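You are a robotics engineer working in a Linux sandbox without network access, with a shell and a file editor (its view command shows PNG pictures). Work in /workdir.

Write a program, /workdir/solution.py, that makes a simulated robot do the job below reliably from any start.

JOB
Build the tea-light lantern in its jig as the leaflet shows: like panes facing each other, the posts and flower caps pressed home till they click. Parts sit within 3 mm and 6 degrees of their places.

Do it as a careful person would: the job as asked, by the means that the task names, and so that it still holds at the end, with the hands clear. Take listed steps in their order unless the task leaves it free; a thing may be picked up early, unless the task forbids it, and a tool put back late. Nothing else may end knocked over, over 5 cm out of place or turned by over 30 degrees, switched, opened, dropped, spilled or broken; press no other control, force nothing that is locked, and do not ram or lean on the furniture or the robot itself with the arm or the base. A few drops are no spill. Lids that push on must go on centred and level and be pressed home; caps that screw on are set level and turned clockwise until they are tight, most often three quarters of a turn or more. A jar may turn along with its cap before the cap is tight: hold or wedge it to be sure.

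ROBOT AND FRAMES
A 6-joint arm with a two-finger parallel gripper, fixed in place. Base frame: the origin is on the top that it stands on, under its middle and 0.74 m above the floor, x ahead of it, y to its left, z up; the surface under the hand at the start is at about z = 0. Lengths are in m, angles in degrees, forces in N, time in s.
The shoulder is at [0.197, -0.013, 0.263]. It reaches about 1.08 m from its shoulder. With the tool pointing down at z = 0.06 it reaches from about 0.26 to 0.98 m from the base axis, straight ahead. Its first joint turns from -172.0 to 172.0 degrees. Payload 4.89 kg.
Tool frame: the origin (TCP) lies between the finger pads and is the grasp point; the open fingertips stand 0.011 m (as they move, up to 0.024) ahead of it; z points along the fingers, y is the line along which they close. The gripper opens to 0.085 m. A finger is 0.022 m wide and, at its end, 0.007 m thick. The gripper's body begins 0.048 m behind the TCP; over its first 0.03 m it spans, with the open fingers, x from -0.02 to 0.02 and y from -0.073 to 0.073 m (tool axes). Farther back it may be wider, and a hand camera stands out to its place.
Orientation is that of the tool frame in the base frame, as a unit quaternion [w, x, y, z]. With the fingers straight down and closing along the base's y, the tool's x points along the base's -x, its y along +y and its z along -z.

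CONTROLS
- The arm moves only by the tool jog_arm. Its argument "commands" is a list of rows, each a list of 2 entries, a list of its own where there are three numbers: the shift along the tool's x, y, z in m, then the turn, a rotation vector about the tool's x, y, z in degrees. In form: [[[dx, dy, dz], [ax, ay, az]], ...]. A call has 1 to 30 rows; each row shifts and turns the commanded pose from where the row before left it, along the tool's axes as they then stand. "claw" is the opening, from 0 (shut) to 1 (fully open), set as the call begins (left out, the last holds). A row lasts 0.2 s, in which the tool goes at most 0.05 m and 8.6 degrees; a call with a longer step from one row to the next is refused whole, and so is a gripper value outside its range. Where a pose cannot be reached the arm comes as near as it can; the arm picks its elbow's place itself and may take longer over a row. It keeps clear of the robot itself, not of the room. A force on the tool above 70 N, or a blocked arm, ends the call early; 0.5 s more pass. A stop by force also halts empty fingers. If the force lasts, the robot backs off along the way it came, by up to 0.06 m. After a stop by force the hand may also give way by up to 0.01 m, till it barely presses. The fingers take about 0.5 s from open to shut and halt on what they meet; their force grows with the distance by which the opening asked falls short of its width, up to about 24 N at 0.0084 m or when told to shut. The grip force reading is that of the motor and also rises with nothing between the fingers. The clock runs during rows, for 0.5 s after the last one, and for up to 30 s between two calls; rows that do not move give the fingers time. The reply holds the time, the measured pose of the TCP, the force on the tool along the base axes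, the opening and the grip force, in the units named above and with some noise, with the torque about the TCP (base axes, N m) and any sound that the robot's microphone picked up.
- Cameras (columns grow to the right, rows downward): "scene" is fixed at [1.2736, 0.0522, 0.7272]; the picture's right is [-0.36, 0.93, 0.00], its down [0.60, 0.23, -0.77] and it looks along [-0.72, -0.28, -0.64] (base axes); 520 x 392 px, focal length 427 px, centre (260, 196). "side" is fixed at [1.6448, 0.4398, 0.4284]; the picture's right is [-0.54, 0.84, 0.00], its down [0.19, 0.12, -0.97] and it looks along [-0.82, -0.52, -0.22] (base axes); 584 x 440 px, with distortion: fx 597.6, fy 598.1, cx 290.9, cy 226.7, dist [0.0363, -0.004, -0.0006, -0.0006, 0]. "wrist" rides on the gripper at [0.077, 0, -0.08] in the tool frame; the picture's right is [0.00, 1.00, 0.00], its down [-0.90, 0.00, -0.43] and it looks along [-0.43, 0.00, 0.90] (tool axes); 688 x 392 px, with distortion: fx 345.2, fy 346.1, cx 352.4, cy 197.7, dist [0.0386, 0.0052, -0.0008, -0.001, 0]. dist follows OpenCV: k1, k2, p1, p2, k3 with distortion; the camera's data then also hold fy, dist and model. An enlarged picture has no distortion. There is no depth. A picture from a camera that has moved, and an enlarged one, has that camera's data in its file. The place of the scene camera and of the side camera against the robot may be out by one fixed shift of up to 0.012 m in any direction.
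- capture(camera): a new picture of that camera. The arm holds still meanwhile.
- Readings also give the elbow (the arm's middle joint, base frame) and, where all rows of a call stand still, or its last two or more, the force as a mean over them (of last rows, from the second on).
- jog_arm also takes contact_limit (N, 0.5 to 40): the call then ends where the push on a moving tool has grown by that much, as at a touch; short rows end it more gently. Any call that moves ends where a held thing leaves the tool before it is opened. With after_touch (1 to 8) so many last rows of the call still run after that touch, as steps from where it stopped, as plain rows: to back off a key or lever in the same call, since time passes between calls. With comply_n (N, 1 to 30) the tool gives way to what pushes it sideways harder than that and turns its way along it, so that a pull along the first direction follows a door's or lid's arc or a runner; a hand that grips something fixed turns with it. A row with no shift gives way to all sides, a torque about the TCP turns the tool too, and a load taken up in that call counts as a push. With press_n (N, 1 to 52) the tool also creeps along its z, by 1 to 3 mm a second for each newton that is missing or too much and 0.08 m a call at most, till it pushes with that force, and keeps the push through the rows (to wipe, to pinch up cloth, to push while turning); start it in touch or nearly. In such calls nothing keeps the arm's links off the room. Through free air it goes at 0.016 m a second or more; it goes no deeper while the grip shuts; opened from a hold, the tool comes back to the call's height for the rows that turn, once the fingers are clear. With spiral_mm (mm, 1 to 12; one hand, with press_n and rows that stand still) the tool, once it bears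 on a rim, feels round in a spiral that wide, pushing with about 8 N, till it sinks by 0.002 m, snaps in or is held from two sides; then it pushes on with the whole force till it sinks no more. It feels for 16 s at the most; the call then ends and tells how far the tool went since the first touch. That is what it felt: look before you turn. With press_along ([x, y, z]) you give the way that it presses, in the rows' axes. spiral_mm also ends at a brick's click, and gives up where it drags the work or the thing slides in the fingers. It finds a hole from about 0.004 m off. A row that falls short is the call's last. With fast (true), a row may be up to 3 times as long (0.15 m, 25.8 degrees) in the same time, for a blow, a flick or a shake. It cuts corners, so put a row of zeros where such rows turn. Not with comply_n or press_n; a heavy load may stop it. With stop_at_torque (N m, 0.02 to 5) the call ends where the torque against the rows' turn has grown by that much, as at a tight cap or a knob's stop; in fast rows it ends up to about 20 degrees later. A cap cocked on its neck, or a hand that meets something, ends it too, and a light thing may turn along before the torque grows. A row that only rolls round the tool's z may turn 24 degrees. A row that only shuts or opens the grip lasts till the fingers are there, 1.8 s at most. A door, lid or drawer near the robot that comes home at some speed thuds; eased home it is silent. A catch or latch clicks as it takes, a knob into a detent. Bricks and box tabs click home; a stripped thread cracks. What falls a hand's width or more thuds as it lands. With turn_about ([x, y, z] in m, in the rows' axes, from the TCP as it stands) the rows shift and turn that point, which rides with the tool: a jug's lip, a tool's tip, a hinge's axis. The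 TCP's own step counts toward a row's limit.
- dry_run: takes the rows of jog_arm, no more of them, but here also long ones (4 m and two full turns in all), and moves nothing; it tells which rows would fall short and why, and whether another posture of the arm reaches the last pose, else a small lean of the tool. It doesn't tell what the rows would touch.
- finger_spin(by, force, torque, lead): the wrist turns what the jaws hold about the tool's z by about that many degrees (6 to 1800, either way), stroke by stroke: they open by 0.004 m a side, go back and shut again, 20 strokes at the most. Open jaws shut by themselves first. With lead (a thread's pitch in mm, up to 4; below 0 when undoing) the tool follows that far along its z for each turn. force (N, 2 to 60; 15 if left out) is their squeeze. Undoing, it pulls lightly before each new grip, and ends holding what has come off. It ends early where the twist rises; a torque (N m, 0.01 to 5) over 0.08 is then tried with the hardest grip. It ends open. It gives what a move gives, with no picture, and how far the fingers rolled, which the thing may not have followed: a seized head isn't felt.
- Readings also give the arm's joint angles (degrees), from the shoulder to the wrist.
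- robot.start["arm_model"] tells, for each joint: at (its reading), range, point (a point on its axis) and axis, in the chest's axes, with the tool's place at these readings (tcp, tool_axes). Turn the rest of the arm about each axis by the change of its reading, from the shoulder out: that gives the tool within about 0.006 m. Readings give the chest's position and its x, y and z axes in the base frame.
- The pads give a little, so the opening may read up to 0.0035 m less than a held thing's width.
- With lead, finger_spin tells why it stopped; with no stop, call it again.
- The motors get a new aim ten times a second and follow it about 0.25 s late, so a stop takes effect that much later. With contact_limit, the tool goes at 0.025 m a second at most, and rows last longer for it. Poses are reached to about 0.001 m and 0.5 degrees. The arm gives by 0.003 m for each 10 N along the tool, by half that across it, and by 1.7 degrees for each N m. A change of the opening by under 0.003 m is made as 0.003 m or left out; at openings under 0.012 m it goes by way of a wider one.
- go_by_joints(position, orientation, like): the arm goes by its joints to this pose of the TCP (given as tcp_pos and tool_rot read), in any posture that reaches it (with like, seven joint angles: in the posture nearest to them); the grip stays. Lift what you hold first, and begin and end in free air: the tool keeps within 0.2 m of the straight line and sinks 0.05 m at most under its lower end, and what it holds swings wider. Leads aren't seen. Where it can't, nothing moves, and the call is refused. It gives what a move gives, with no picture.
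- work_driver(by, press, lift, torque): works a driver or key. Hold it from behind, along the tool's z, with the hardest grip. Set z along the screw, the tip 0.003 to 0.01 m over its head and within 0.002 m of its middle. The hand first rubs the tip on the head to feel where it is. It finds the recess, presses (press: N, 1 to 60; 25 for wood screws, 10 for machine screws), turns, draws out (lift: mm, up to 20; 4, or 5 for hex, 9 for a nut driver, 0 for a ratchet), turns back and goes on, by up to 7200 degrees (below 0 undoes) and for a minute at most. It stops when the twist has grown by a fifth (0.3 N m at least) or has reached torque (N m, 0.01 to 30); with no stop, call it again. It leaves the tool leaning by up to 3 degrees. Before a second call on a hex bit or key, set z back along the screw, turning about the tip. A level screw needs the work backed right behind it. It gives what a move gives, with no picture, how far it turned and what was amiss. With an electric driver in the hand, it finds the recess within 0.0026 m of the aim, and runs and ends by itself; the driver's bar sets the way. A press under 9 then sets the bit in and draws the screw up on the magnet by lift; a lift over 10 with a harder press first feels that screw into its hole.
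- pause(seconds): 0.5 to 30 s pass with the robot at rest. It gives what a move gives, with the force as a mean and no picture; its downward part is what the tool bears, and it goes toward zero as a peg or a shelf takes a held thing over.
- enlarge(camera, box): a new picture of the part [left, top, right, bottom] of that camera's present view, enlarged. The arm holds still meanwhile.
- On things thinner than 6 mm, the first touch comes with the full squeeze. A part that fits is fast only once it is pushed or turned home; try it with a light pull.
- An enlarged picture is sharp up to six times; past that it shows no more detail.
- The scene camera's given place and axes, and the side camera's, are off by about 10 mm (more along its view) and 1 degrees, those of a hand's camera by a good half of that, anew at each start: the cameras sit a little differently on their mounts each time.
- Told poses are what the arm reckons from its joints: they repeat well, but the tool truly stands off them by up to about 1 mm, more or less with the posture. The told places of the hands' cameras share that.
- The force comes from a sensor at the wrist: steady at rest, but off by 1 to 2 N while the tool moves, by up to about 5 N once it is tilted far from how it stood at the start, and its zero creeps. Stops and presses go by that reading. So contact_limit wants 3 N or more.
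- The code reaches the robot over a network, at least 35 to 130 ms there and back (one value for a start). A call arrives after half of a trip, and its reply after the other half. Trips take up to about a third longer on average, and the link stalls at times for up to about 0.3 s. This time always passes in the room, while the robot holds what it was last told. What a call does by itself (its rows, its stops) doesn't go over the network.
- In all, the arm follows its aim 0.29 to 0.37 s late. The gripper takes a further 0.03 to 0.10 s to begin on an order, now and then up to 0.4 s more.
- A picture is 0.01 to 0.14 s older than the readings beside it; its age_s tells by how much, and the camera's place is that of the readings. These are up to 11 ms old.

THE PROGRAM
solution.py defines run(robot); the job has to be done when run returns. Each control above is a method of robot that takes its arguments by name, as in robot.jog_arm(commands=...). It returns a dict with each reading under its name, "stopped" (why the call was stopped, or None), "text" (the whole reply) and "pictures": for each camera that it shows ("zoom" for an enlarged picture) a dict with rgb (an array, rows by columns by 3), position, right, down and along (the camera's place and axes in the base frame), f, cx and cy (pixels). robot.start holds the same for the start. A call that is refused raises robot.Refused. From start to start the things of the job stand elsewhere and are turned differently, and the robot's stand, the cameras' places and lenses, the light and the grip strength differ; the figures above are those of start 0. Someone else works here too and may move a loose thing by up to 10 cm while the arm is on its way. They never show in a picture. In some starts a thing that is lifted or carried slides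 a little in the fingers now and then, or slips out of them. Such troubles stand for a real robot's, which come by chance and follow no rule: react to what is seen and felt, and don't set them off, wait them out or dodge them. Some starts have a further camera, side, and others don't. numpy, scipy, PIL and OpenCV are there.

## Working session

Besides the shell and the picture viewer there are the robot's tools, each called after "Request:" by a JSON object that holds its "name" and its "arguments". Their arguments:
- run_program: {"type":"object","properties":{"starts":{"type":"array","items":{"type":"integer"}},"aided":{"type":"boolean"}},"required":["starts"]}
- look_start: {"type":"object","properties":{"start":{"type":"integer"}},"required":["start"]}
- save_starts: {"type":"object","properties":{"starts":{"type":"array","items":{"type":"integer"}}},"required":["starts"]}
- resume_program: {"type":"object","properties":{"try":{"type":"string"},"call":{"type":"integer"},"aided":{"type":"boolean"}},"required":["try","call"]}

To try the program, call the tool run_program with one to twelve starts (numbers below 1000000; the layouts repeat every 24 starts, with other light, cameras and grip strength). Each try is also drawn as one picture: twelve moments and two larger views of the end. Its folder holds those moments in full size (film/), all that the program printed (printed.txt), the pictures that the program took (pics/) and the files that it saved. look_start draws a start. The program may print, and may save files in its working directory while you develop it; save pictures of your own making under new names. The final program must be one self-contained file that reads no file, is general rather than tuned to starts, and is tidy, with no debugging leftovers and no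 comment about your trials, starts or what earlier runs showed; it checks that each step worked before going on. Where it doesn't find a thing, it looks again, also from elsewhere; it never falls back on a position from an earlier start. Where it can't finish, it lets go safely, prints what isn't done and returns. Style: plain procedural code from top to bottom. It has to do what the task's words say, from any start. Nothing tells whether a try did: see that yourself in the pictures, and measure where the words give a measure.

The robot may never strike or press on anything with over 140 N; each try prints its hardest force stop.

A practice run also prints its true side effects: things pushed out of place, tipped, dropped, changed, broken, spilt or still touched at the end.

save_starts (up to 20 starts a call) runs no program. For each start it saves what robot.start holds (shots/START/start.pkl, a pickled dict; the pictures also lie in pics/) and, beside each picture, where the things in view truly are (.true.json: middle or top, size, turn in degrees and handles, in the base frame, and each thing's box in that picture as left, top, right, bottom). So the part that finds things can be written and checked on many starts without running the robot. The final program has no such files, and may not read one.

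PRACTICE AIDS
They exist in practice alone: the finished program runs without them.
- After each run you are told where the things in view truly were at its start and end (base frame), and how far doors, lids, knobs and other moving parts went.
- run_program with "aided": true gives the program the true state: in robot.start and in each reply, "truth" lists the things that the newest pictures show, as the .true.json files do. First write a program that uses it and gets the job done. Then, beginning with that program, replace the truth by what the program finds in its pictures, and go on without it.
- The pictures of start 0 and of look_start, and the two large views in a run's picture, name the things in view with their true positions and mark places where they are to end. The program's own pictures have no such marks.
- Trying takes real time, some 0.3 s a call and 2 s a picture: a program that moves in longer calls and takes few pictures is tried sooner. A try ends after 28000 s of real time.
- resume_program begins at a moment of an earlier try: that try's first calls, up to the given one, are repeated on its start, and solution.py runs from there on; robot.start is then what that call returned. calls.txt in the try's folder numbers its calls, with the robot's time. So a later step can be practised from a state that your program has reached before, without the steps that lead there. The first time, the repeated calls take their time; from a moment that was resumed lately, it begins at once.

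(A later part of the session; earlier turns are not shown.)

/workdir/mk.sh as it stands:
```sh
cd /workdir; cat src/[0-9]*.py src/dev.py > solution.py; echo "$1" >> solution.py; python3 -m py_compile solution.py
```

```bash
cd /workdir && cat src/50_look.py src/dev.py rep.py r2.py ed.py
```

```text
# ---------------------------------------------------------------- looking for things

def wanted():
    return ["leaflet"] + [kind for kind in PARTS if len(waiting[kind])]


def guess(name):
    """Take a thing's rough place from a new picture of the scene camera."""
    if "scene" not in now:
        now["scene"] = view_of(now["robot"].capture(camera="scene")["pictures"]["scene"])
    region = ((0.45, 0), 0.9) if name == "foot" else (known["foot"][:2, 3], 0.32 if name == "leaflet" else 0.64)
    T, score = search(now["scene"], *look_of(name), *region)
    if score > 0.5:
        known[name] = T
    return score > 0.5


def viewpoint(target, distance, heading, tilt=0.0):
    T = hand((0, 0, 0), heading, tilt)
    return shifted(T, target - carry(T, LENS_AT + distance * LENS_AXES[:, 2]))


def go_and_look(target, distance, earlier=()):
    """Point the wrist camera down at a point, from well beside the places of any earlier views. Tells if it could."""
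    def likeness_to_earlier(T):
        return sum(max(0, 1 - gap(T @ pose(LENS_AT), lens(view)) / (0.55 * distance)) for view in earlier)

    balls, boxes = hand_balls(FULL_OPENING), obstacles()
    poses = [(viewpoint(target, distance, heading, tilt), tilt) for heading in range(0, 360, 20) for tilt in (-20, -10, 0, 15, 30, 45)]
    costs = [cost(T, balls, boxes) + abs(tilt + 10) / 40 + 8 * likeness_to_earlier(T) for T, tilt in poses]
    for k in np.argsort(costs)[:4]:
        if costs[k] < np.inf and way_to(poses[k][0], balls) is not None:
            travel(poses[k][0], FULL_OPENING)
            now.pop("scene", None)
            return True
    return False


def look_at(name, target, distance):
    """Look down on a point for a thing, and note the other things that show well. Tells if it was found."""
    if not go_and_look(target, distance):
        return False
    view = snap()
    for other in dict.fromkeys([name] + wanted()):
        look, period = look_of(other)
        if other != name and other in known and visible(view, look, known[other]) < 0.9:
            continue
        T, score = search(view, look, period, *((known[other][:2, 3], 0.14) if other in known else (target, 0.5)))
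        if score > (0.6 if other == name else 0.68) and visible(view, look, T) > (0.75 if other == name else 0.9):
            known[other], seen_in[other] = T, view
            if other in PARTS:
                known[other] = fit([view], edges_of(other), T, (10, 10, 0, 0, 0, 6 * bool(period)))[0]
    return seen_in.get(name) is view


def locate(name):
    """Find a thing with the wrist camera: where it is believed to be, else where the scene camera
    shows it, else from places all over the table."""
    distance, centre = (0.55, (0, 0.06, 0.12)) if name == "leaflet" else (0.38, (0, 0, 0.03))
    for _ in range(2):
        if name in known or guess(name):
            if look_at(name, carry(known[name], centre), distance):
                return
            del known[name]
    for radius, bearing in grid([0.5, 0.8], [0, -35, -70, 35]):
        if look_at(name, radius * spin(bearing)[:3, 0], 0.5) and look_at(name, carry(known[name], centre), distance):
            return
        known.pop(name, None)
    raise Trouble(f"the {name} was not found")


def calibrate():
    """Find the foot's exact pose, and how the wrist camera sits on its mount, from views all round."""
    foot, views = known["foot"], []
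    out = np.degrees(np.arctan2(foot[1, 3], foot[0, 3]))
    for heading, aside, distance in ((90, 0, 0.28), (90, 0, 0.17), (0, -0.1, 0.27), (0, 0.1, 0.27), (0, 0, 0.17), (-90, 0, 0.17), (-90, 0, 0.28)):
        T = viewpoint(carry(foot, FOOT_TOP * UP) + aside * spin(out)[:3, 1], distance, out + heading)
        if cost(T, hand_balls(FULL_OPENING), obstacles()) < 3:
            travel(T)
            views.append(snap(carry(foot, CORNERS + FOOT_TOP * UP), 0.025))
    foot, share, mount = fit(views, lantern_edges(), foot, (35, 35, 0, 0, 0, 5) + (20, 20, 20, 5, 5, 5))
    if share < 0.55:
        raise Trouble("the foot could not be measured")
    known["foot"], now["mount"] = foot, mount


def survey():
    """Find everything, so that the hand can keep clear of it."""
    off_the_mast = pose(AXIS) @ spin(max(0, -95 - posture(now["at"])[0])) @ pose(-AXIS) @ now["at"]
    move(*arc(now["at"], raised(off_the_mast, max(0, 0.34 - now["at"][2, 3])), 0))
    if guess("foot"):
        for name in wanted():
            guess(name)
    locate("foot")
    calibrate()
    seen_in.clear()
    for name in wanted():
        if name not in seen_in:
            locate(name)


def best_stray(part, views, near, hints):
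    """How well, from 0 to 1, a part that has got away shows near a point or at some likely poses, and its pose."""
    def vacant(points):
        return (distances(points, boxes).min(0) > -0.003) & np.all(np.linalg.norm(points[:, None] - others, axis=2) > 0.015, 1)

    boxes, middle, found = obstacles(), middle_of(part), [(0.0, np.eye(4))]
    others = np.reshape([carry(T, middle) for kind, T in parts_in_place() if kind == part["kind"]], (-1, 3))
    for attitudes, look, edges, spans, turns in lies_of(part):
        look, edges = [(colours, points - middle) for colours, points in look], placed(pose(-middle), edges)
        attitudes = pose(turn=np.array(attitudes))
        likely = [T @ pose(middle) for T in hints if (T[2, 2] > 0.7) == (attitudes[0, 2, 2] > 0.7) or len(attitudes) > 1]
        for T in search_in_space(views, look, attitudes, near, vacant) + likely:
            for turn in turns:
                T, share, _ = fit(views, edges, T @ pose(turn=(0, turn, 0)), spans)
                if vacant(T[None, :3, 3])[0]:
                    found.append((share * likeness_in_all(views, look, T[None])[0], T @ pose(-middle)))
    return max(found, key=lambda entry: entry[0])


def right_way_up(part, views, T):
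    """A pane's outline is the same upside down, but its picture is not."""
    def shade(z):
        points = carry(T @ FACE, grid(np.linspace(-0.012, 0.012, 9), z + np.linspace(-0.004, 0.004, 3), [0]))
        return np.mean([cv2.remap(view["rgb"], np.float32(project(view, points)[None]), None, cv2.INTER_LINEAR)[0]
                        @ part["outline"][0, 15:] for view in views])

    if part["kind"] == "pane" and T[2, 2] < 0.7 and shade(0.008) + shade(0.016) < shade(-0.008) + shade(-0.016):
        return T @ pose(2 * middle_of(part), (0, 180, 0))
    return T


def find_stray(part):
    """Search for a part that has got away: back along its trail, then all over the table. What shows
    from afar is measured from close by."""
    source, lost = now["trail"][0], now["trail"][-1]
    spots = list(np.linspace(lost, source, 1 + int(np.linalg.norm((lost - source)[:2]) / 0.2 + 0.6)) * [1, 1, 0])
    for spot in sorted(known["foot"][:3, 3] + grid(*[np.arange(-0.6, 0.7, 0.2)] * 2, [0]), key=lambda spot: np.linalg.norm(spot - lost)):
        if np.linalg.norm(spot - spots, axis=1).min() > 0.12 and distances([spot + 0.21 * UP], obstacles()).min() > 0.05:
            spots.append(spot)
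    corners = grid([-1, 1], [-1, 1], [0]) * (0.015 + max(part["size"][0], part["size"][3] / 2))
    for near in spots[:20]:
        near, hints = near + 0.02 * UP, [now["source"], known["foot"] @ part["seat"]]
        for distance, needed in ((0.38, 0.2), (0.25, 0.36)):
            views = []
            while len(views) < 3 and go_and_look(near, distance, views):
                views.append(snap(near + corners if distance < 0.3 else None))
            score, T = best_stray(part, views, near, hints) if views else (0.0, None)
            if score < needed:
                break
            near, hints = carry(T, middle_of(part)), hints + [T]
        else:
            return right_way_up(part, views, T)
    raise Trouble("it was not found again")


# ================= dev only
import pickle, time as _time, traceback
LOG=[]; _T0=_time.process_time()
def ps(T): return f"{(T[:3,3]*1000).round(1).tolist()} {turn_of(T).round(1).tolist()}"
_read=read
def read(reply):
    now['reply']=reply
    if reply.get('heard') or (reply['stopped'] and 'changed by' not in reply['stopped']): say('  !',reply.get('heard'),(reply['stopped'] or '')[:60],reply['tcp_pos'])
    if 'left the tool' in str(reply['stopped']) or reply.get('heard') not in (None,'snap'):
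        now['robot'].pause(seconds=1); say('  DROP from',(now['source'][:3,3]*1000).round().tolist() if 'source' in now else '')
        for cam in ('wrist','scene'):
            r=now['robot'].capture(camera=cam); LOG.append(dict(tag='drop '+cam,c=view_of(r['pictures'][cam],now['at'] if cam=='wrist' else None),mount=now['mount'],at=now['at'],load=now['load'],known=dict(known),waiting=dict(waiting),built=list(built),truth=r.get('truth'),t=reply['time_s']))
            say('   ',[(t['centre'],t['tilt']) for t in r.get('truth') or [] if now['kind'].split()[0] in t['name']])
    k=[k for k in reply if 'reach' in k]
    if k: say('  !',k)
    return _read(reply)
def say(*a): LOG.append(dict(tag='say',text=' '.join(map(str,a)))); OUT.append(f"{now.get('reply',{}).get('time_s',0):5.0f} "+' '.join(map(str,a)))
OUT=[]
import sys as _sys
def caller(k=2):
    f=_sys._getframe(k); o=[]
    while f and len(o)<2:
        if f.f_code.co_name not in('measure','snap','<genexpr>','<lambda>'): o.append(f.f_code.co_name)
        f=f.f_back
    return o[0]
_snap=snap
def snap(around=None,margin=.008):
    v=_snap(around,margin); LOG.append(dict(tag=caller()+' '+now.get('kind',''),step=now.get('k'),c=dict(v),mount=now['mount'],at=now['at'],load=now['load'],known=dict(known),waiting=dict(waiting),built=list(built),truth=now['reply'].get('truth'),t=now['reply']['time_s'])); return v
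_measure=measure
def measure(model,T,free,*a,**k):
    F,s,*rest=_measure(model,T,free,*a,**k); LOG[-1].update(model=model,T=T,free=free,found=F,share=s); n=sum('c' in e for e in LOG)-1; tr=''
    if caller()=='approach' and LOG[-1]['truth']: tr=versus(F)
    say(f'  #{n}',caller(),ps(inverse(T)@F),f'{s:.2f}',tr); return (F,s,*rest)
def nearest(T):
    sz=PARTS[now['kind']]['size']; c=(sz[2]+sz[3])/2*UP if now['kind']!='roof frame' else .0105*UP
    L=[t for t in now['reply'].get('truth') or [] if now['kind'].split()[0] in t['name'] and 'stand' not in t['name'] and 'rack' not in t['name']]
    return (min(L,key=lambda t:np.linalg.norm(t['centre']-carry(T,c))) if L else None),c
def versus(T):
    t,c=nearest(T)
    return f"| true-est {((carry(inverse(T),t['centre'])-c)*1000).round(1).tolist()} t{t['tilt']}" if t else ''
_measure_load=measure_load
def measure_load():
    _measure_load(); OUT[-1]+=versus(now['at']@now['load'][1])
_search=search
def search(view,look,period,near,radius,**k):
    T,s=_search(view,look,period,near,radius,**k); fl=_sys._getframe(1).f_locals; name=fl.get('other',fl.get('name')); now.setdefault('sr',[]).append(f"{name[:4]} {s:.2f}"+(f" d{gap(T,known[name])*1000:.0f}" if name in known else '')); return T,s
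_look_at=look_at
def look_at(*a,**k):
    if now.get('sr'): say('  guess',', '.join(now.pop('sr')))
    v=_look_at(*a,**k); say(f"  #{sum('c' in e for e in LOG)-1} look",', '.join(now.pop('sr',[]))); return v
_move=move
def move(*p,**k):
    r=_move(*p,**k)
    if ('contact_limit' in k or 'press_n' in k) and caller()!='take' or r:
        h=''
        if now['load'] and 'seat' in now: d=inverse(known['foot']@now['seat'])@now['at']@now['load'][1]; h=(d[:3,3]*1000).round(1).tolist()
        say('  ',caller(),'spiral' if 'spiral_mm' in k else k.get('press_n','touch'),r,h,round(now['at'][2,3]*1000,1),now['reply']['ft_force'])
    return r
_choose=choose_hold
def choose_hold(*a):
    h,T=_choose(*a); G=T@h['grip']; p=posture(G)
    if caller()!='is_seated': say('  NOTE grip' if caller()=='retrieve' else '  grip',(T[:2,3]*1000).round(),'tilt',h['tilt'],'low',h['low'],'roll',round(p[1]),'stretch',round(p[2],3),'room',(np.sort(room(G,hand_balls(opening_for(h)),obstacles(but=T)))[:3]*1000).round())
    return h,T
_best=best_stray
def best_stray(part,views,near,hints):
    s,T=_best(part,views,near,hints); say(f"  NOTE #{sum('c' in e for e in LOG)-1} stray {len(views)} views",(near[:2]*1000).round().tolist(),f'{s:.2f}',(carry(T,middle_of(part))*1000).round().tolist(),'t',round(np.degrees(np.arccos(np.clip(T[2,2],-1,1)))),versus(T))
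    [e for e in LOG if 'c' in e][-1].update(stray=T,near=near,hints=hints,nviews=len(views),k=len(built))
    for v in views: v.pop('maps',None)
    return s,T
DROPS={}; ONLY=None
_travel=travel
def travel(goal,opening=None):
    k=now.get('k')
    if now['load'] and k in DROPS:
        f=DROPS.pop(k); rng=np.random.default_rng(k+int(abs(now['at'][0,3])*1e4)); way=way_to(goal,hand_balls(now['width'],now['load']))
        way=[T for T in way if T[2,3]>max(U[2,3] for U in way)-.03]; way=way[:max(1,int(len(way)*f))]; way.append(within_reach(way[-1]@pose(turn=rng.normal(size=3)*7)))
        move(*way,rest=2); h=now['load'][0]; now['load']=None; move(rest=1,opening=h['width']+.01); now['robot'].pause(seconds=1.5); raise Trouble('DEV drop')
    return _travel(goal,opening)
_install=install
def install(part):
    now['k']=[p is part for p in STEPS].index(True)
    if ONLY and now['k'] not in ONLY: return
    now['kind']=part['kind']; now['seat']=part['seat']; say(part['kind'],part.get('colour','')); return _install(part)
_calibrate=calibrate
def calibrate():
    _calibrate(); say('calibrated',ps(known['foot']),ps(now['mount']))
_print=print
def print(*a): say('>>',*a); _print(*a)
_run=run
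def run(robot):
    try: _run(robot)
    except Exception: _print(traceback.format_exc()[-900:]); say(traceback.format_exc())
    finally:
        pickle.dump([e for e in LOG if 'c' in e],open('log.pkl','wb')); open('out.txt','w').write('\n'.join(OUT)+f'\ncpu {_time.process_time()-_T0:.0f}\n')
"""compact report of runs: anomalies only"""
import sys,re,glob
for d in sorted(glob.glob(f'/workdir/runs/{int(sys.argv[1]):03d}_start*'),key=lambda d:int(d.split('start')[1])):
    if len(sys.argv)>2 and d.split('start')[1] not in sys.argv[2:]: continue
    print('==',d.split('/')[-1]); kind=''; drop=0
    try: lines=open(d+'/out.txt').read().split('\n')
    except FileNotFoundError: continue
    for l in lines:
        m=re.match(r'\s*\d+ (cup|tea light|post|pane|roof frame|cap) ?(\w*)$',l)
        if m: kind=m.group(1)[:4]; continue
        show='>>' in l or 'Error' in l or ('!' in l and 'snap' not in l and 'sank' not in l) or 'DROP' in l or 'spiral' in l or drop>0 or 'NOTE' in l
        drop=2 if 'DROP' in l else drop-1
        m=re.search(r'#\d+ (approach|measure_load|is_seated|measure_lantern) (\[.*?\]) (\[.*?\]) ([\d.]+)(?:.*true-est (\[.*?\]) t(\d+))?',l)
        if m:
            p,r,s=eval(m.group(2)),eval(m.group(3)),float(m.group(4)); t=eval(m.group(5)) if m.group(5) else [0,0,0]
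            mx=lambda a:max(map(abs,a))
            if m.group(1)=='approach': show|=s<.55 or mx(t)>2.2 or mx(p)>4
            if m.group(1)=='measure_load': show|=s<.55 or mx(t[:2])>2.2 or abs(t[2])>3.5 or mx(p)>2.5 or mx(r)>1.3
            if m.group(1)=='is_seated': show|=s<.35 or mx(p)>1.6
            if m.group(1)=='measure_lantern': show|=mx(p)>1.2 or s<.25
        m=re.search(r'#\d+ look \w+ +([\d.]+)',l)
        if m: show|=float(m.group(1))<.66
        m=re.search(r'set_in touch \w+ (\[.*?\])',l)
        if m and kind!='post': show|=eval(m.group(1))[2]>3.5
        if re.search(r'press_home (28|36)',l): show=True
        if show: print(kind,re.sub(r' +',' ',l.replace(', ',','))[:170])
"""recovery report: drops, accepted strays, holds, troubles"""
import sys,re,glob
for d in sorted(glob.glob(f'/workdir/runs/{int(sys.argv[1]):03d}_start*'),key=lambda d:int(d.split('start')[1])):
    if len(sys.argv)>2 and d.split('start')[1] not in sys.argv[2:]: continue
    print('==',d.split('/')[-1]); out=[]; last=None
    for l in open(d+'/out.txt').read().split('\n'):
        t=l[:5].strip(); m=re.search(r'#(\d+) stray \d views \[.*?\] ([\d.]+) (\[.*?\]) t (\d+)(?:.*true-est (\[.*?\]))?',l)
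        if m:
            e=max(map(abs,eval(m.group(5)))) if m.group(5) else 999; last=f"#{m.group(1)} {[int(v) for v in eval(m.group(3))]} t{m.group(4)} e{e:.1f}".replace(', ',',')
            out.append(m.group(2)[1:]+('' if e<10 else 'x')); continue
        m=re.search(r'NOTE grip .* tilt (\S+) low \S+ roll \S+ stretch \S+ room \[ *(\S+) +(\S+)',l)
        if m: out+= [last or '',f"tilt{m.group(1)[:-2]} room{m.group(2)}{m.group(3)}"]; last=None; continue
        if '>>' in l or 'Error' in l:
            print(t,' '.join(out),last or '',re.sub(r'.*>> (The )?','>> ',l)[:60]); out=[]; last=None
        elif re.match(r'\s*\d+ (cup|tea light|post|pane|roof frame|cap) ?(\w*)$',l) and out: print(t,' '.join(out),last or '','OK'); out=[]; last=None
        elif 'spiral' in l: out.append('spiral')
        elif re.search(r'take touch True',l): out.append('touch')
        elif re.search(r'put_down touch',l): out.append('down'+l.split()[3][0])
        elif re.search(r'! (thud|None the)',l) : out.append('!'+l.split()[2])
import glob
def rep(a,b,count=1):
    hits=[f for f in sorted(glob.glob('/workdir/src/*.py')) if a in open(f).read()]
    if len(hits)>1: hits=[h for h in hits if "dev" not in h]
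    assert len(hits)==1,(a[:60],hits)
    s=open(hits[0]).read(); assert count==0 or s.count(a)==count,(a[:60],s.count(a)); open(hits[0],'w').write(s.replace(a,b))
def redef(name,new):
    import re
    for f in sorted(glob.glob('/workdir/src/[0-9]*.py')):
        s=open(f).read(); m=re.search(r'^def '+name+r'\(.*?(?=^\S|\Z)',s,re.S|re.M)
        if m:
            tail=m.group(0)[len(m.group(0).rstrip('\n')):]
            open(f,'w').write(s[:m.start()]+(new.strip('\n')+tail if new.strip() else '')+s[m.end():]); return
    raise KeyError(name)
```

View /workdir/start0/pics/000_scene.png

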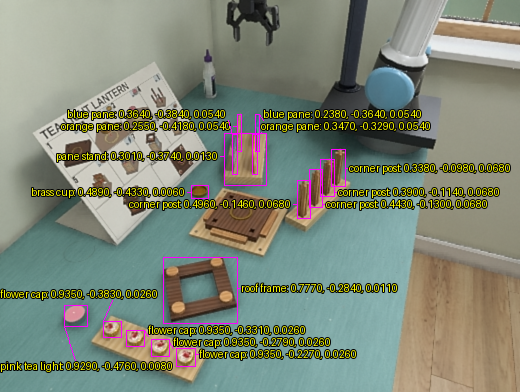

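```bash
cd /workdir && bash mk.sh && tail -3 solution.py
```

```text
    finally:
        pickle.dump([e for e in LOG if 'c' in e],open('log.pkl','wb')); open('out.txt','w').write('\n'.join(OUT)+f'\ncpu {_time.process_time()-_T0:.0f}\n')
```

Request:
{"name": "run_program", "arguments": {"starts": [35,36,37,38,39,40,41,42,43,44,45,46], "aided": true}}

```text
start 35: the program ran to its end; ended at 503 s after 334 calls; force stops 0; side effects: none; picture: runs/033_start35/film.png
truly, at the start (base frame, m): brass cup middle [0.539, -0.423, 0.006], turned 175.0 degrees; pink tea light middle [0.712, -0.452, 0.008], turned -11.0 degrees; orange pane middle [0.337, -0.371, 0.054], turned 176.0 degrees; blue pane middle [0.222, -0.363, 0.054], turned 176.0 degrees; orange pane middle [0.218, -0.42, 0.054], turned 176.0 degrees; blue pane middle [0.333, -0.427, 0.054], turned 176.0 degrees; roof frame middle [0.677, -0.323, 0.011], turned 83.0 degrees; corner post middle [0.366, -0.232, 0.068], turned 151.0 degrees; corner post middle [0.318, -0.205, 0.068], turned 151.0 degrees; corner post middle [0.27, -0.178, 0.068], turned 151.0 degrees; corner post middle [0.222, -0.151, 0.068], turned 151.0 degrees; flower cap middle [0.882, -0.163, 0.026], turned -143.0 degrees; flower cap middle [0.913, -0.204, 0.026], turned -93.0 degrees; flower cap middle [0.945, -0.246, 0.026], turned -43.0 degrees; flower cap middle [0.976, -0.288, 0.026], turned 7.0 degrees; lantern foot middle [0.5, -0.285, 0.02], turned 180.0 degrees
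truly, at the end (base frame, m): brass cup middle [0.501, -0.285, 0.033], turned 177.0 degrees; pink tea light middle [0.501, -0.285, 0.037], turned 6.0 degrees; orange pane middle [0.5, -0.237, 0.075], turned 179.0 degrees; blue pane middle [0.549, -0.285, 0.075], turned -90.0 degrees; orange pane middle [0.501, -0.333, 0.075], turned 180.0 degrees; blue pane middle [0.453, -0.285, 0.075], turned -90.0 degrees; roof frame middle [0.501, -0.286, 0.136], turned 90.0 degrees; corner post middle [0.549, -0.237, 0.075], turned -180.0 degrees; corner post middle [0.453, -0.237, 0.075], turned 180.0 degrees; corner post middle [0.453, -0.333, 0.075], turned 180.0 degrees; corner post middle [0.549, -0.333, 0.075], turned 180.0 degrees; flower cap middle [0.549, -0.238, 0.144], turned 180.0 degrees; flower cap middle [0.453, -0.238, 0.144], turned -115.0 degrees; flower cap middle [0.453, -0.334, 0.144], turned -80.0 degrees; flower cap middle [0.549, -0.334, 0.144], turned -15.0 degrees; lantern foot middle [0.501, -0.285, 0.02], turned -180.0 degrees
The lantern is built.

start 36: the program ran to its end; ended at 587 s after 363 calls; force stops 0; side effects: none; picture: runs/033_start36/film.png
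truly, at the start (base frame, m): brass cup middle [0.742, -0.228, 0.006], turned -164.0 degrees; pink tea light middle [0.513, -0.02, 0.008], turned 72.0 degrees; orange pane middle [0.721, -0.388, 0.054], turned -44.0 degrees; blue pane middle [0.803, -0.469, 0.054], turned -44.0 degrees; orange pane middle [0.843, -0.428, 0.054], turned -44.0 degrees; blue pane middle [0.761, -0.347, 0.054], turned -44.0 degrees; roof frame middle [0.393, -0.374, 0.011], turned -51.0 degrees; corner post middle [0.563, -0.455, 0.068], turned -50.0 degrees; corner post middle [0.598, -0.498, 0.068], turned -50.0 degrees; corner post middle [0.633, -0.54, 0.068], turned -50.0 degrees; corner post middle [0.668, -0.583, 0.068], turned -50.0 degrees; flower cap middle [0.369, 0.028, 0.026], turned -63.0 degrees; flower cap middle [0.416, 0.052, 0.026], turned -13.0 degrees; flower cap middle [0.462, 0.076, 0.026], turned 37.0 degrees; flower cap middle [0.508, 0.1, 0.026], turned 87.0 degrees; peg strip middle [0.439, 0.064, 0.014], turned -63.0 degrees
truly, at the end (base frame, m): brass cup middle [0.591, -0.259, 0.033], turned -138.0 degrees; pink tea light middle [0.59, -0.259, 0.037], turned 73.0 degrees; orange pane middle [0.557, -0.225, 0.075], turned 45.0 degrees; blue pane middle [0.625, -0.224, 0.075], turned -45.0 degrees; orange pane middle [0.624, -0.293, 0.075], turned -135.0 degrees; blue pane middle [0.557, -0.293, 0.075], turned -45.0 degrees; roof frame middle [0.591, -0.259, 0.136], turned -45.0 degrees; corner post middle [0.591, -0.191, 0.075], turned -45.0 degrees; corner post middle [0.658, -0.259, 0.075], turned -45.0 degrees; corner post middle [0.591, -0.326, 0.075], turned -45.0 degrees; corner post middle [0.523, -0.259, 0.075], turned -45.0 degrees; flower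 cap middle [0.659, -0.259, 0.144], turned -74.0 degrees; flower cap middle [0.591, -0.327, 0.144], turned -71.0 degrees; flower cap middle [0.523, -0.259, 0.144], turned -21.0 degrees; flower cap middle [0.591, -0.191, 0.144], turned 30.0 degrees; lantern foot middle [0.591, -0.259, 0.02], turned -45.0 degrees
The cup: it slipped out of the fingers.
The pane: it does not sit right.
The lantern is built.

start 37: the program ran to its end; ended at 493 s after 333 calls; force stops 0; side effects: none; picture: runs/033_start37/film.png
truly, at the start (base frame, m): brass cup middle [0.58, 0.385, 0.006], turned -74.0 degrees; pink tea light middle [0.637, 0.498, 0.008], turned 129.0 degrees; orange pane middle [0.466, 0.068, 0.054], turned -150.0 degrees; blue pane middle [0.366, 0.01, 0.054], turned -150.0 degrees; orange pane middle [0.395, -0.039, 0.054], turned -150.0 degrees; blue pane middle [0.494, 0.019, 0.054], turned -150.0 degrees; roof frame middle [0.78, 0.265, 0.011], turned 70.0 degrees; corner post middle [0.383, 0.192, 0.068], turned -131.0 degrees; corner post middle [0.347, 0.15, 0.068], turned -131.0 degrees; corner post middle [0.311, 0.109, 0.068], turned -131.0 degrees; corner post middle [0.275, 0.067, 0.068], turned -131.0 degrees; flower cap middle [0.775, 0.5, 0.026], turned -102.0 degrees; flower cap middle [0.826, 0.489, 0.026], turned -52.0 degrees; flower cap middle [0.877, 0.479, 0.026], turned -2.0 degrees; flower cap middle [0.928, 0.468, 0.026], turned 48.0 degrees; lantern foot middle [0.555, 0.223, 0.02], turned -135.0 degrees
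truly, at the end (base frame, m): brass cup middle [0.555, 0.223, 0.033], turned -89.0 degrees; pink tea light middle [0.556, 0.222, 0.037], turned 124.0 degrees; orange pane middle [0.522, 0.257, 0.075], turned -135.0 degrees; blue pane middle [0.59, 0.256, 0.075], turned -45.0 degrees; orange pane middle [0.59, 0.189, 0.075], turned -135.0 degrees; blue pane middle [0.522, 0.188, 0.075], turned -45.0 degrees; roof frame middle [0.556, 0.223, 0.136], turned 45.0 degrees; corner post middle [0.555, 0.29, 0.075], turned -135.0 degrees; corner post middle [0.488, 0.222, 0.075], turned -135.0 degrees; corner post middle [0.555, 0.155, 0.075], turned -135.0 degrees; corner post middle [0.623, 0.222, 0.075], turned -135.0 degrees; flower cap middle [0.556, 0.29, 0.144], turned -120.0 degrees; flower cap middle [0.488, 0.223, 0.144], turned -70.0 degrees; flower cap middle [0.555, 0.155, 0.144], turned -35.0 degrees; flower cap middle [0.624, 0.222, 0.144], turned 60.0 degrees; lantern foot middle [0.555, 0.222, 0.02], turned -135.0 degrees
The lantern is built.

start 38: the program ran to its end; ended at 636 s after 389 calls; force stops 0; side effects: none; picture: runs/033_start38/film.png
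truly, at the start (base frame, m): brass cup middle [0.111, -0.45, 0.006], turned -131.0 degrees; pink tea light middle [0.166, -0.62, 0.008], turned 136.0 degrees; orange pane middle [0.288, -0.801, 0.054], turned -91.0 degrees; blue pane middle [0.286, -0.916, 0.054], turned -91.0 degrees; orange pane middle [0.343, -0.917, 0.054], turned -91.0 degrees; blue pane middle [0.344, -0.802, 0.054], turned -91.0 degrees; roof frame middle [0.394, -0.322, 0.011], turned 4.0 degrees; corner post middle [0.175, -0.766, 0.068], turned -89.0 degrees; corner post middle [0.176, -0.821, 0.068], turned -89.0 degrees; corner post middle [0.177, -0.876, 0.068], turned -89.0 degrees; corner post middle [0.178, -0.931, 0.068], turned -89.0 degrees; flower cap middle [0.265, -0.159, 0.026], turned -72.0 degrees; flower cap middle [0.314, -0.143, 0.026], turned -22.0 degrees; flower cap middle [0.363, -0.126, 0.026], turned 28.0 degrees; flower cap middle [0.413, -0.11, 0.026], turned 78.0 degrees; lantern foot middle [0.285, -0.55, 0.02], turned -90.0 degrees
truly, at the end (base frame, m): brass cup middle [0.286, -0.551, 0.033], turned -119.0 degrees; pink tea light middle [0.286, -0.551, 0.037], turned 137.0 degrees; orange pane middle [0.286, -0.503, 0.075], turned 0.0 degrees; blue pane middle [0.334, -0.55, 0.075], turned -90.0 degrees; orange pane middle [0.286, -0.599, 0.075], turned -180.0 degrees; blue pane middle [0.237, -0.551, 0.075], turned -89.0 degrees; roof frame middle [0.285, -0.551, 0.136], turned 0.0 degrees; corner post middle [0.237, -0.503, 0.075], turned -90.0 degrees; corner post middle [0.333, -0.502, 0.075], turned -90.0 degrees; corner post middle [0.237, -0.599, 0.075], turned 0.0 degrees; corner post middle [0.333, -0.598, 0.075], turned -180.0 degrees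; flower cap middle [0.334, -0.599, 0.144], turned -60.0 degrees; flower cap middle [0.238, -0.599, 0.144], turned -55.0 degrees; flower cap middle [0.237, -0.503, 0.144], turned -5.0 degrees; flower cap middle [0.333, -0.503, 0.144], turned 30.0 degrees; lantern foot middle [0.285, -0.55, 0.02], turned -90.0 degrees
The post: it slipped out of the fingers.
The post: it slipped out of the fingers.
The lantern is built.

start 39: the program ran to its end; ended at 556 s after 342 calls; force stops 0; side effects: none; picture: runs/033_start39/film.png
truly, at the start (base frame, m): brass cup middle [0.722, -0.217, 0.006], turned 25.0 degrees; pink tea light middle [0.476, -0.148, 0.008], turned -67.0 degrees; orange pane middle [0.307, -0.409, 0.054], turned 171.0 degrees; blue pane middle [0.194, -0.392, 0.054], turned 171.0 degrees; orange pane middle [0.185, -0.448, 0.054], turned 171.0 degrees; blue pane middle [0.299, -0.465, 0.054], turned 171.0 degrees; roof frame middle [0.718, -0.341, 0.011], turned 171.0 degrees; corner post middle [0.313, -0.182, 0.068], turned -160.0 degrees; corner post middle [0.261, -0.201, 0.068], turned -160.0 degrees; corner post middle [0.21, -0.22, 0.068], turned -160.0 degrees; corner post middle [0.158, -0.24, 0.068], turned -160.0 degrees; flower cap middle [0.935, -0.195, 0.026], turned -178.0 degrees; flower cap middle [0.937, -0.247, 0.026], turned -128.0 degrees; flower cap middle [0.939, -0.299, 0.026], turned -78.0 degrees; flower cap middle [0.94, -0.351, 0.026], turned -28.0 degrees; pane stand middle [0.246, -0.428, 0.013], turned 171.0 degrees
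truly, at the end (base frame, m): brass cup middle [0.55, -0.285, 0.033], turned 11.0 degrees; pink tea light middle [0.551, -0.285, 0.037], turned -99.0 degrees; orange pane middle [0.55, -0.238, 0.075], turned 180.0 degrees; blue pane middle [0.598, -0.285, 0.075], turned -90.0 degrees; orange pane middle [0.551, -0.334, 0.075], turned -180.0 degrees; blue pane middle [0.503, -0.286, 0.075], turned -90.0 degrees; roof frame middle [0.551, -0.286, 0.136], turned -180.0 degrees; corner post middle [0.598, -0.237, 0.075], turned -180.0 degrees; corner post middle [0.502, -0.238, 0.075], turned -90.0 degrees; corner post middle [0.503, -0.334, 0.075], turned -179.0 degrees; corner post middle [0.599, -0.333, 0.075], turned -90.0 degrees; flower cap middle [0.598, -0.237, 0.144], turned 166.0 degrees; flower cap middle [0.502, -0.238, 0.144], turned -160.0 degrees; flower cap middle [0.599, -0.333, 0.144], turned -80.0 degrees; flower cap middle [0.503, -0.334, 0.144], turned -60.0 degrees; lantern foot middle [0.55, -0.285, 0.02], turned -180.0 degrees
The lantern is built.

start 40: the program ran to its end; ended at 513 s after 333 calls; force stops 0; side effects: none; picture: runs/033_start40/film.png
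truly, at the start (base frame, m): brass cup middle [0.525, 0.437, 0.006], turned 87.0 degrees; pink tea light middle [0.834, 0.643, 0.008], turned 172.0 degrees; orange pane middle [0.437, 0.021, 0.054], turned -152.0 degrees; blue pane middle [0.336, -0.034, 0.054], turned -152.0 degrees; orange pane middle [0.363, -0.084, 0.054], turned -152.0 degrees; blue pane middle [0.464, -0.029, 0.054], turned -152.0 degrees; roof frame middle [0.859, 0.267, 0.011], turned -145.0 degrees; corner post middle [0.346, 0.306, 0.068], turned -114.0 degrees; corner post middle [0.323, 0.256, 0.068], turned -114.0 degrees; corner post middle [0.3, 0.206, 0.068], turned -114.0 degrees; corner post middle [0.277, 0.156, 0.068], turned -114.0 degrees; flower cap middle [0.625, 0.559, 0.026], turned -118.0 degrees; flower cap middle [0.671, 0.534, 0.026], turned -68.0 degrees; flower cap middle [0.717, 0.509, 0.026], turned -18.0 degrees; flower cap middle [0.763, 0.485, 0.026], turned 32.0 degrees; post stand middle [0.311, 0.231, 0.01], turned -114.0 degrees
truly, at the end (base frame, m): brass cup middle [0.556, 0.223, 0.033], turned 72.0 degrees; pink tea light middle [0.555, 0.223, 0.037], turned -172.0 degrees; orange pane middle [0.521, 0.258, 0.075], turned -135.0 degrees; blue pane middle [0.589, 0.257, 0.075], turned -45.0 degrees; orange pane middle [0.589, 0.189, 0.075], turned -135.0 degrees; blue pane middle [0.522, 0.19, 0.075], turned -45.0 degrees; roof frame middle [0.556, 0.224, 0.136], turned -135.0 degrees; corner post middle [0.555, 0.291, 0.075], turned -135.0 degrees; corner post middle [0.487, 0.223, 0.075], turned -135.0 degrees; corner post middle [0.555, 0.155, 0.075], turned -135.0 degrees; corner post middle [0.623, 0.223, 0.075], turned -135.0 degrees;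 flower cap middle [0.556, 0.291, 0.144], turned -150.0 degrees; flower cap middle [0.556, 0.156, 0.144], turned -100.0 degrees; flower cap middle [0.624, 0.224, 0.144], turned -35.0 degrees; flower cap middle [0.488, 0.224, 0.144], turned 30.0 degrees; lantern foot middle [0.555, 0.223, 0.02], turned -135.0 degrees
The lantern is built.

start 41: the program ran to its end; ended at 866 s after 472 calls; force stops 0; side effects: none; picture: runs/033_start41/film.png
truly, at the start (base frame, m): brass cup middle [0.468, 0.32, 0.006], turned 84.0 degrees; pink tea light middle [0.669, 0.044, 0.008], turned -179.0 degrees; orange pane middle [0.543, 0.003, 0.054], turned -139.0 degrees; blue pane middle [0.456, -0.072, 0.054], turned -139.0 degrees; orange pane middle [0.494, -0.116, 0.054], turned -139.0 degrees; blue pane middle [0.581, -0.04, 0.054], turned -139.0 degrees; roof frame middle [0.789, 0.262, 0.011], turned -53.0 degrees; corner post middle [0.462, 0.071, 0.068], turned -128.0 degrees; corner post middle [0.428, 0.027, 0.068], turned -128.0 degrees; corner post middle [0.394, -0.016, 0.068], turned -128.0 degrees; corner post middle [0.36, -0.059, 0.068], turned -128.0 degrees; flower cap middle [0.804, 0.491, 0.026], turned -148.0 degrees; flower cap middle [0.832, 0.447, 0.026], turned -98.0 degrees; flower cap middle [0.859, 0.403, 0.026], turned -48.0 degrees; flower cap middle [0.886, 0.359, 0.026], turned 2.0 degrees
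truly, at the end (base frame, m): brass cup middle [0.591, 0.187, 0.033], turned 70.0 degrees; pink tea light middle [0.591, 0.188, 0.037], turned -148.0 degrees; orange pane middle [0.626, 0.154, 0.075], turned -135.0 degrees; blue pane middle [0.625, 0.222, 0.075], turned -45.0 degrees; orange pane middle [0.557, 0.222, 0.075], turned -135.0 degrees; blue pane middle [0.557, 0.153, 0.075], turned -45.0 degrees; roof frame middle [0.591, 0.188, 0.136], turned -45.0 degrees; corner post middle [0.591, 0.12, 0.075], turned -45.0 degrees; corner post middle [0.523, 0.187, 0.075], turned -135.0 degrees; corner post middle [0.591, 0.255, 0.075], turned -45.0 degrees; corner post middle [0.659, 0.187, 0.075], turned -45.0 degrees; flower cap middle [0.659, 0.188, 0.144], turned 180.0 degrees; flower cap middle [0.591, 0.12, 0.144], turned -115.0 degrees; flower cap middle [0.524, 0.188, 0.144], turned -65.0 degrees; flower cap middle [0.591, 0.256, 0.144], turned 1.0 degrees; lantern foot middle [0.591, 0.187, 0.02], turned -135.0 degrees
The post: it does not sit right.
The post: it has to be put down and taken anew.
The pane: it slipped out of the fingers.
The pane: it would not go in.
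The lantern is built.

start 42: the program ran to its end; ended at 530 s after 343 calls; force stops 0; side effects: none; picture: runs/033_start42/film.png
truly, at the start (base frame, m): brass cup middle [0.418, -0.444, 0.006], turned -3.0 degrees; pink tea light middle [0.372, -0.236, 0.008], turned 118.0 degrees; orange pane middle [0.333, -0.771, 0.054], turned -66.0 degrees; blue pane middle [0.379, -0.876, 0.054], turned -66.0 degrees; orange pane middle [0.431, -0.853, 0.054], turned -66.0 degrees; blue pane middle [0.385, -0.748, 0.054], turned -66.0 degrees; roof frame middle [0.307, -0.358, 0.011], turned 2.0 degrees; corner post middle [0.085, -0.722, 0.068], turned -81.0 degrees; corner post middle [0.094, -0.776, 0.068], turned -81.0 degrees; corner post middle [0.103, -0.83, 0.068], turned -81.0 degrees; corner post middle [0.111, -0.885, 0.068], turned -81.0 degrees; flower cap middle [0.25, -0.132, 0.026], turned -98.0 degrees; flower cap middle [0.302, -0.139, 0.026], turned -48.0 degrees; flower cap middle [0.353, -0.146, 0.026], turned 2.0 degrees; flower cap middle [0.405, -0.153, 0.026], turned 52.0 degrees; lantern foot middle [0.285, -0.55, 0.02], turned -90.0 degrees
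truly, at the end (base frame, m): brass cup middle [0.287, -0.55, 0.033], turned -17.0 degrees; pink tea light middle [0.287, -0.551, 0.037], turned 102.0 degrees; orange pane middle [0.286, -0.503, 0.075], turned 0.0 degrees; blue pane middle [0.334, -0.551, 0.075], turned -90.0 degrees; orange pane middle [0.286, -0.598, 0.075], turned 0.0 degrees; blue pane middle [0.237, -0.55, 0.075], turned -90.0 degrees; roof frame middle [0.286, -0.551, 0.136], turned 0.0 degrees; corner post middle [0.238, -0.598, 0.075], turned -90.0 degrees; corner post middle [0.238, -0.502, 0.075], turned -90.0 degrees; corner post middle [0.333, -0.502, 0.075], turned -90.0 degrees; corner post middle [0.334, -0.598, 0.075], turned -90.0 degrees; flower cap middle [0.334, -0.599, 0.144], turned -105.0 degrees; flower cap middle [0.238, -0.599, 0.144], turned -56.0 degrees; flower cap middle [0.238, -0.503, 0.144], turned -34.0 degrees; flower cap middle [0.334, -0.503, 0.144], turned 30.0 degrees; lantern foot middle [0.286, -0.55, 0.02], turned -90.0 degrees
The lantern is built.

start 43: the program ran to its end; ended at 494 s after 337 calls; force stops 0; side effects: none; picture: runs/033_start43/film.png
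truly, at the start (base frame, m): brass cup middle [0.541, 0.485, 0.006], turned -15.0 degrees; pink tea light middle [0.708, 0.445, 0.008], turned 95.0 degrees; orange pane middle [0.462, -0.024, 0.054], turned -125.0 degrees; blue pane middle [0.396, -0.118, 0.054], turned -125.0 degrees; orange pane middle [0.442, -0.151, 0.054], turned -125.0 degrees; blue pane middle [0.508, -0.057, 0.054], turned -125.0 degrees; roof frame middle [0.785, 0.331, 0.011], turned 73.0 degrees; corner post middle [0.383, 0.152, 0.068], turned -117.0 degrees; corner post middle [0.358, 0.103, 0.068], turned -117.0 degrees; corner post middle [0.333, 0.054, 0.068], turned -117.0 degrees; corner post middle [0.308, 0.005, 0.068], turned -117.0 degrees; flower cap middle [0.831, 0.501, 0.026], turned -139.0 degrees; flower cap middle [0.865, 0.461, 0.026], turned -89.0 degrees; flower cap middle [0.899, 0.422, 0.026], turned -39.0 degrees; flower cap middle [0.933, 0.383, 0.026], turned 11.0 degrees; post stand middle [0.345, 0.078, 0.01], turned -117.0 degrees
truly, at the end (base frame, m): brass cup middle [0.59, 0.188, 0.033], turned -45.0 degrees; pink tea light middle [0.591, 0.189, 0.037], turned 64.0 degrees; orange pane middle [0.557, 0.222, 0.075], turned -135.0 degrees; blue pane middle [0.625, 0.222, 0.075], turned -45.0 degrees; orange pane middle [0.625, 0.154, 0.075], turned -135.0 degrees; blue pane middle [0.557, 0.154, 0.075], turned -45.0 degrees; roof frame middle [0.592, 0.188, 0.136], turned 45.0 degrees; corner post middle [0.591, 0.256, 0.075], turned -135.0 degrees; corner post middle [0.523, 0.188, 0.075], turned -135.0 degrees; corner post middle [0.591, 0.12, 0.075], turned -135.0 degrees; corner post middle [0.659, 0.188, 0.075], turned -45.0 degrees; flower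 cap middle [0.592, 0.256, 0.144], turned -166.0 degrees; flower cap middle [0.524, 0.188, 0.144], turned -116.0 degrees; flower cap middle [0.66, 0.188, 0.144], turned -65.0 degrees; flower cap middle [0.592, 0.12, 0.144], turned -29.0 degrees; lantern foot middle [0.591, 0.188, 0.02], turned -135.0 degrees
The pane: it slipped out of the fingers.
The lantern is built.

start 44: the program ran to its end; ended at 510 s after 334 calls; force stops 0; side effects: none; picture: runs/033_start44/film.png
truly, at the start (base frame, m): brass cup middle [0.43, 0.313, 0.006], turned 99.0 degrees; pink tea light middle [0.689, 0.122, 0.008], turned 3.0 degrees; orange pane middle [0.482, 0.076, 0.054], turned -133.0 degrees; blue pane middle [0.404, -0.009, 0.054], turned -133.0 degrees; orange pane middle [0.446, -0.047, 0.054], turned -133.0 degrees; blue pane middle [0.524, 0.037, 0.054], turned -133.0 degrees; roof frame middle [0.835, 0.284, 0.011], turned -133.0 degrees; corner post middle [0.406, 0.176, 0.068], turned -157.0 degrees; corner post middle [0.355, 0.155, 0.068], turned -157.0 degrees; corner post middle [0.305, 0.134, 0.068], turned -157.0 degrees; corner post middle [0.254, 0.112, 0.068], turned -157.0 degrees; flower cap middle [0.725, 0.529, 0.026], turned -170.0 degrees; flower cap middle [0.733, 0.478, 0.026], turned -120.0 degrees; flower cap middle [0.742, 0.427, 0.026], turned -70.0 degrees; flower cap middle [0.751, 0.375, 0.026], turned -20.0 degrees; lantern foot middle [0.59, 0.187, 0.02], turned -135.0 degrees
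truly, at the end (base frame, m): brass cup middle [0.591, 0.188, 0.033], turned 83.0 degrees; pink tea light middle [0.591, 0.188, 0.037], turned 3.0 degrees; orange pane middle [0.557, 0.221, 0.075], turned -135.0 degrees; blue pane middle [0.625, 0.221, 0.075], turned -45.0 degrees; orange pane middle [0.624, 0.153, 0.075], turned -135.0 degrees; blue pane middle [0.557, 0.154, 0.075], turned -45.0 degrees; roof frame middle [0.591, 0.187, 0.136], turned -135.0 degrees; corner post middle [0.591, 0.255, 0.075], turned -135.0 degrees; corner post middle [0.523, 0.188, 0.075], turned -136.0 degrees; corner post middle [0.59, 0.119, 0.075], turned -135.0 degrees; corner post middle [0.659, 0.187, 0.075], turned -135.0 degrees; flower cap middle [0.659, 0.186, 0.144], turned 150.0 degrees; flower cap middle [0.591, 0.119, 0.144], turned -176.0 degrees; flower cap middle [0.523, 0.187, 0.144], turned -97.0 degrees; flower cap middle [0.591, 0.255, 0.144], turned -2.0 degrees; lantern foot middle [0.591, 0.187, 0.02], turned -135.0 degrees
The lantern is built.

start 45: the program ran to its end; ended at 543 s after 345 calls; force stops 0; side effects: none; picture: runs/033_start45/film.png
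truly, at the start (base frame, m): brass cup middle [0.665, -0.4, 0.006], turned -118.0 degrees; pink tea light middle [0.792, -0.019, 0.008], turned -12.0 degrees; orange pane middle [0.378, -0.364, 0.054], turned -174.0 degrees; blue pane middle [0.263, -0.377, 0.054], turned -174.0 degrees; orange pane middle [0.27, -0.434, 0.054], turned -174.0 degrees; blue pane middle [0.384, -0.421, 0.054], turned -174.0 degrees; roof frame middle [0.736, -0.262, 0.011], turned -167.0 degrees; corner post middle [0.419, -0.105, 0.068], turned -175.0 degrees; corner post middle [0.365, -0.11, 0.068], turned -175.0 degrees; corner post middle [0.31, -0.114, 0.068], turned -175.0 degrees; corner post middle [0.255, -0.119, 0.068], turned -175.0 degrees; flower cap middle [0.924, -0.181, 0.026], turned -143.0 degrees; flower cap middle [0.955, -0.223, 0.026], turned -93.0 degrees; flower cap middle [0.986, -0.265, 0.026], turned -43.0 degrees; flower cap middle [1.018, -0.306, 0.026], turned 7.0 degrees; lantern foot middle [0.55, -0.285, 0.02], turned 180.0 degrees
truly, at the end (base frame, m): brass cup middle [0.55, -0.285, 0.033], turned -119.0 degrees; pink tea light middle [0.551, -0.285, 0.037], turned -57.0 degrees; orange pane middle [0.551, -0.238, 0.075], turned 180.0 degrees; blue pane middle [0.599, -0.286, 0.075], turned -90.0 degrees; orange pane middle [0.551, -0.333, 0.075], turned -180.0 degrees; blue pane middle [0.502, -0.286, 0.075], turned -90.0 degrees; roof frame middle [0.551, -0.286, 0.136], turned -180.0 degrees; corner post middle [0.599, -0.238, 0.075], turned 180.0 degrees; corner post middle [0.503, -0.238, 0.075], turned 180.0 degrees; corner post middle [0.503, -0.334, 0.075], turned -180.0 degrees; corner post middle [0.599, -0.334, 0.075], turned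 180.0 degrees; flower cap middle [0.599, -0.238, 0.144], turned -165.0 degrees; flower cap middle [0.503, -0.238, 0.144], turned -99.0 degrees; flower cap middle [0.503, -0.334, 0.144], turned -64.0 degrees; flower cap middle [0.599, -0.334, 0.144], turned 15.0 degrees; lantern foot middle [0.551, -0.286, 0.02], turned -180.0 degrees
The lantern is built.

start 46: the program ran to its end; ended at 533 s after 336 calls; force stops 0; side effects: none; picture: runs/033_start46/film.png
truly, at the start (base frame, m): brass cup middle [0.437, -0.432, 0.006], turned 28.0 degrees; pink tea light middle [0.789, -0.108, 0.008], turned -111.0 degrees; orange pane middle [0.306, -0.341, 0.054], turned -169.0 degrees; blue pane middle [0.193, -0.363, 0.054], turned -169.0 degrees; orange pane middle [0.204, -0.419, 0.054], turned -169.0 degrees; blue pane middle [0.317, -0.397, 0.054], turned -169.0 degrees; roof frame middle [0.74, -0.249, 0.011], turned -170.0 degrees; corner post middle [0.438, -0.128, 0.068], turned -169.0 degrees; corner post middle [0.384, -0.139, 0.068], turned -169.0 degrees; corner post middle [0.33, -0.15, 0.068], turned -169.0 degrees; corner post middle [0.276, -0.161, 0.068], turned -169.0 degrees; flower cap middle [0.927, -0.192, 0.026], turned -142.0 degrees; flower cap middle [0.959, -0.233, 0.026], turned -92.0 degrees; flower cap middle [0.991, -0.275, 0.026], turned -42.0 degrees; flower cap middle [1.023, -0.316, 0.026], turned 8.0 degrees; pane stand middle [0.255, -0.38, 0.013], turned -169.0 degrees
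truly, at the end (base frame, m): brass cup middle [0.55, -0.285, 0.033], turned 57.0 degrees; pink tea light middle [0.55, -0.286, 0.037], turned -143.0 degrees; orange pane middle [0.551, -0.237, 0.075], turned -180.0 degrees; blue pane middle [0.598, -0.285, 0.075], turned -90.0 degrees; orange pane middle [0.551, -0.333, 0.075], turned 180.0 degrees; blue pane middle [0.503, -0.286, 0.075], turned -90.0 degrees; roof frame middle [0.551, -0.286, 0.136], turned 180.0 degrees; corner post middle [0.503, -0.237, 0.075], turned 180.0 degrees; corner post middle [0.599, -0.238, 0.075], turned 180.0 degrees; corner post middle [0.502, -0.333, 0.075], turned 180.0 degrees; corner post middle [0.598, -0.334, 0.075], turned 180.0 degrees; flower cap middle [0.599, -0.238, 0.144], turned -165.0 degrees; flower cap middle [0.503, -0.238, 0.144], turned -115.0 degrees; flower cap middle [0.503, -0.334, 0.144], turned -82.0 degrees; flower cap middle [0.599, -0.334, 0.144], turned 15.0 degrees; lantern foot middle [0.551, -0.286, 0.02], turned 180.0 degrees
The lantern is built.
```

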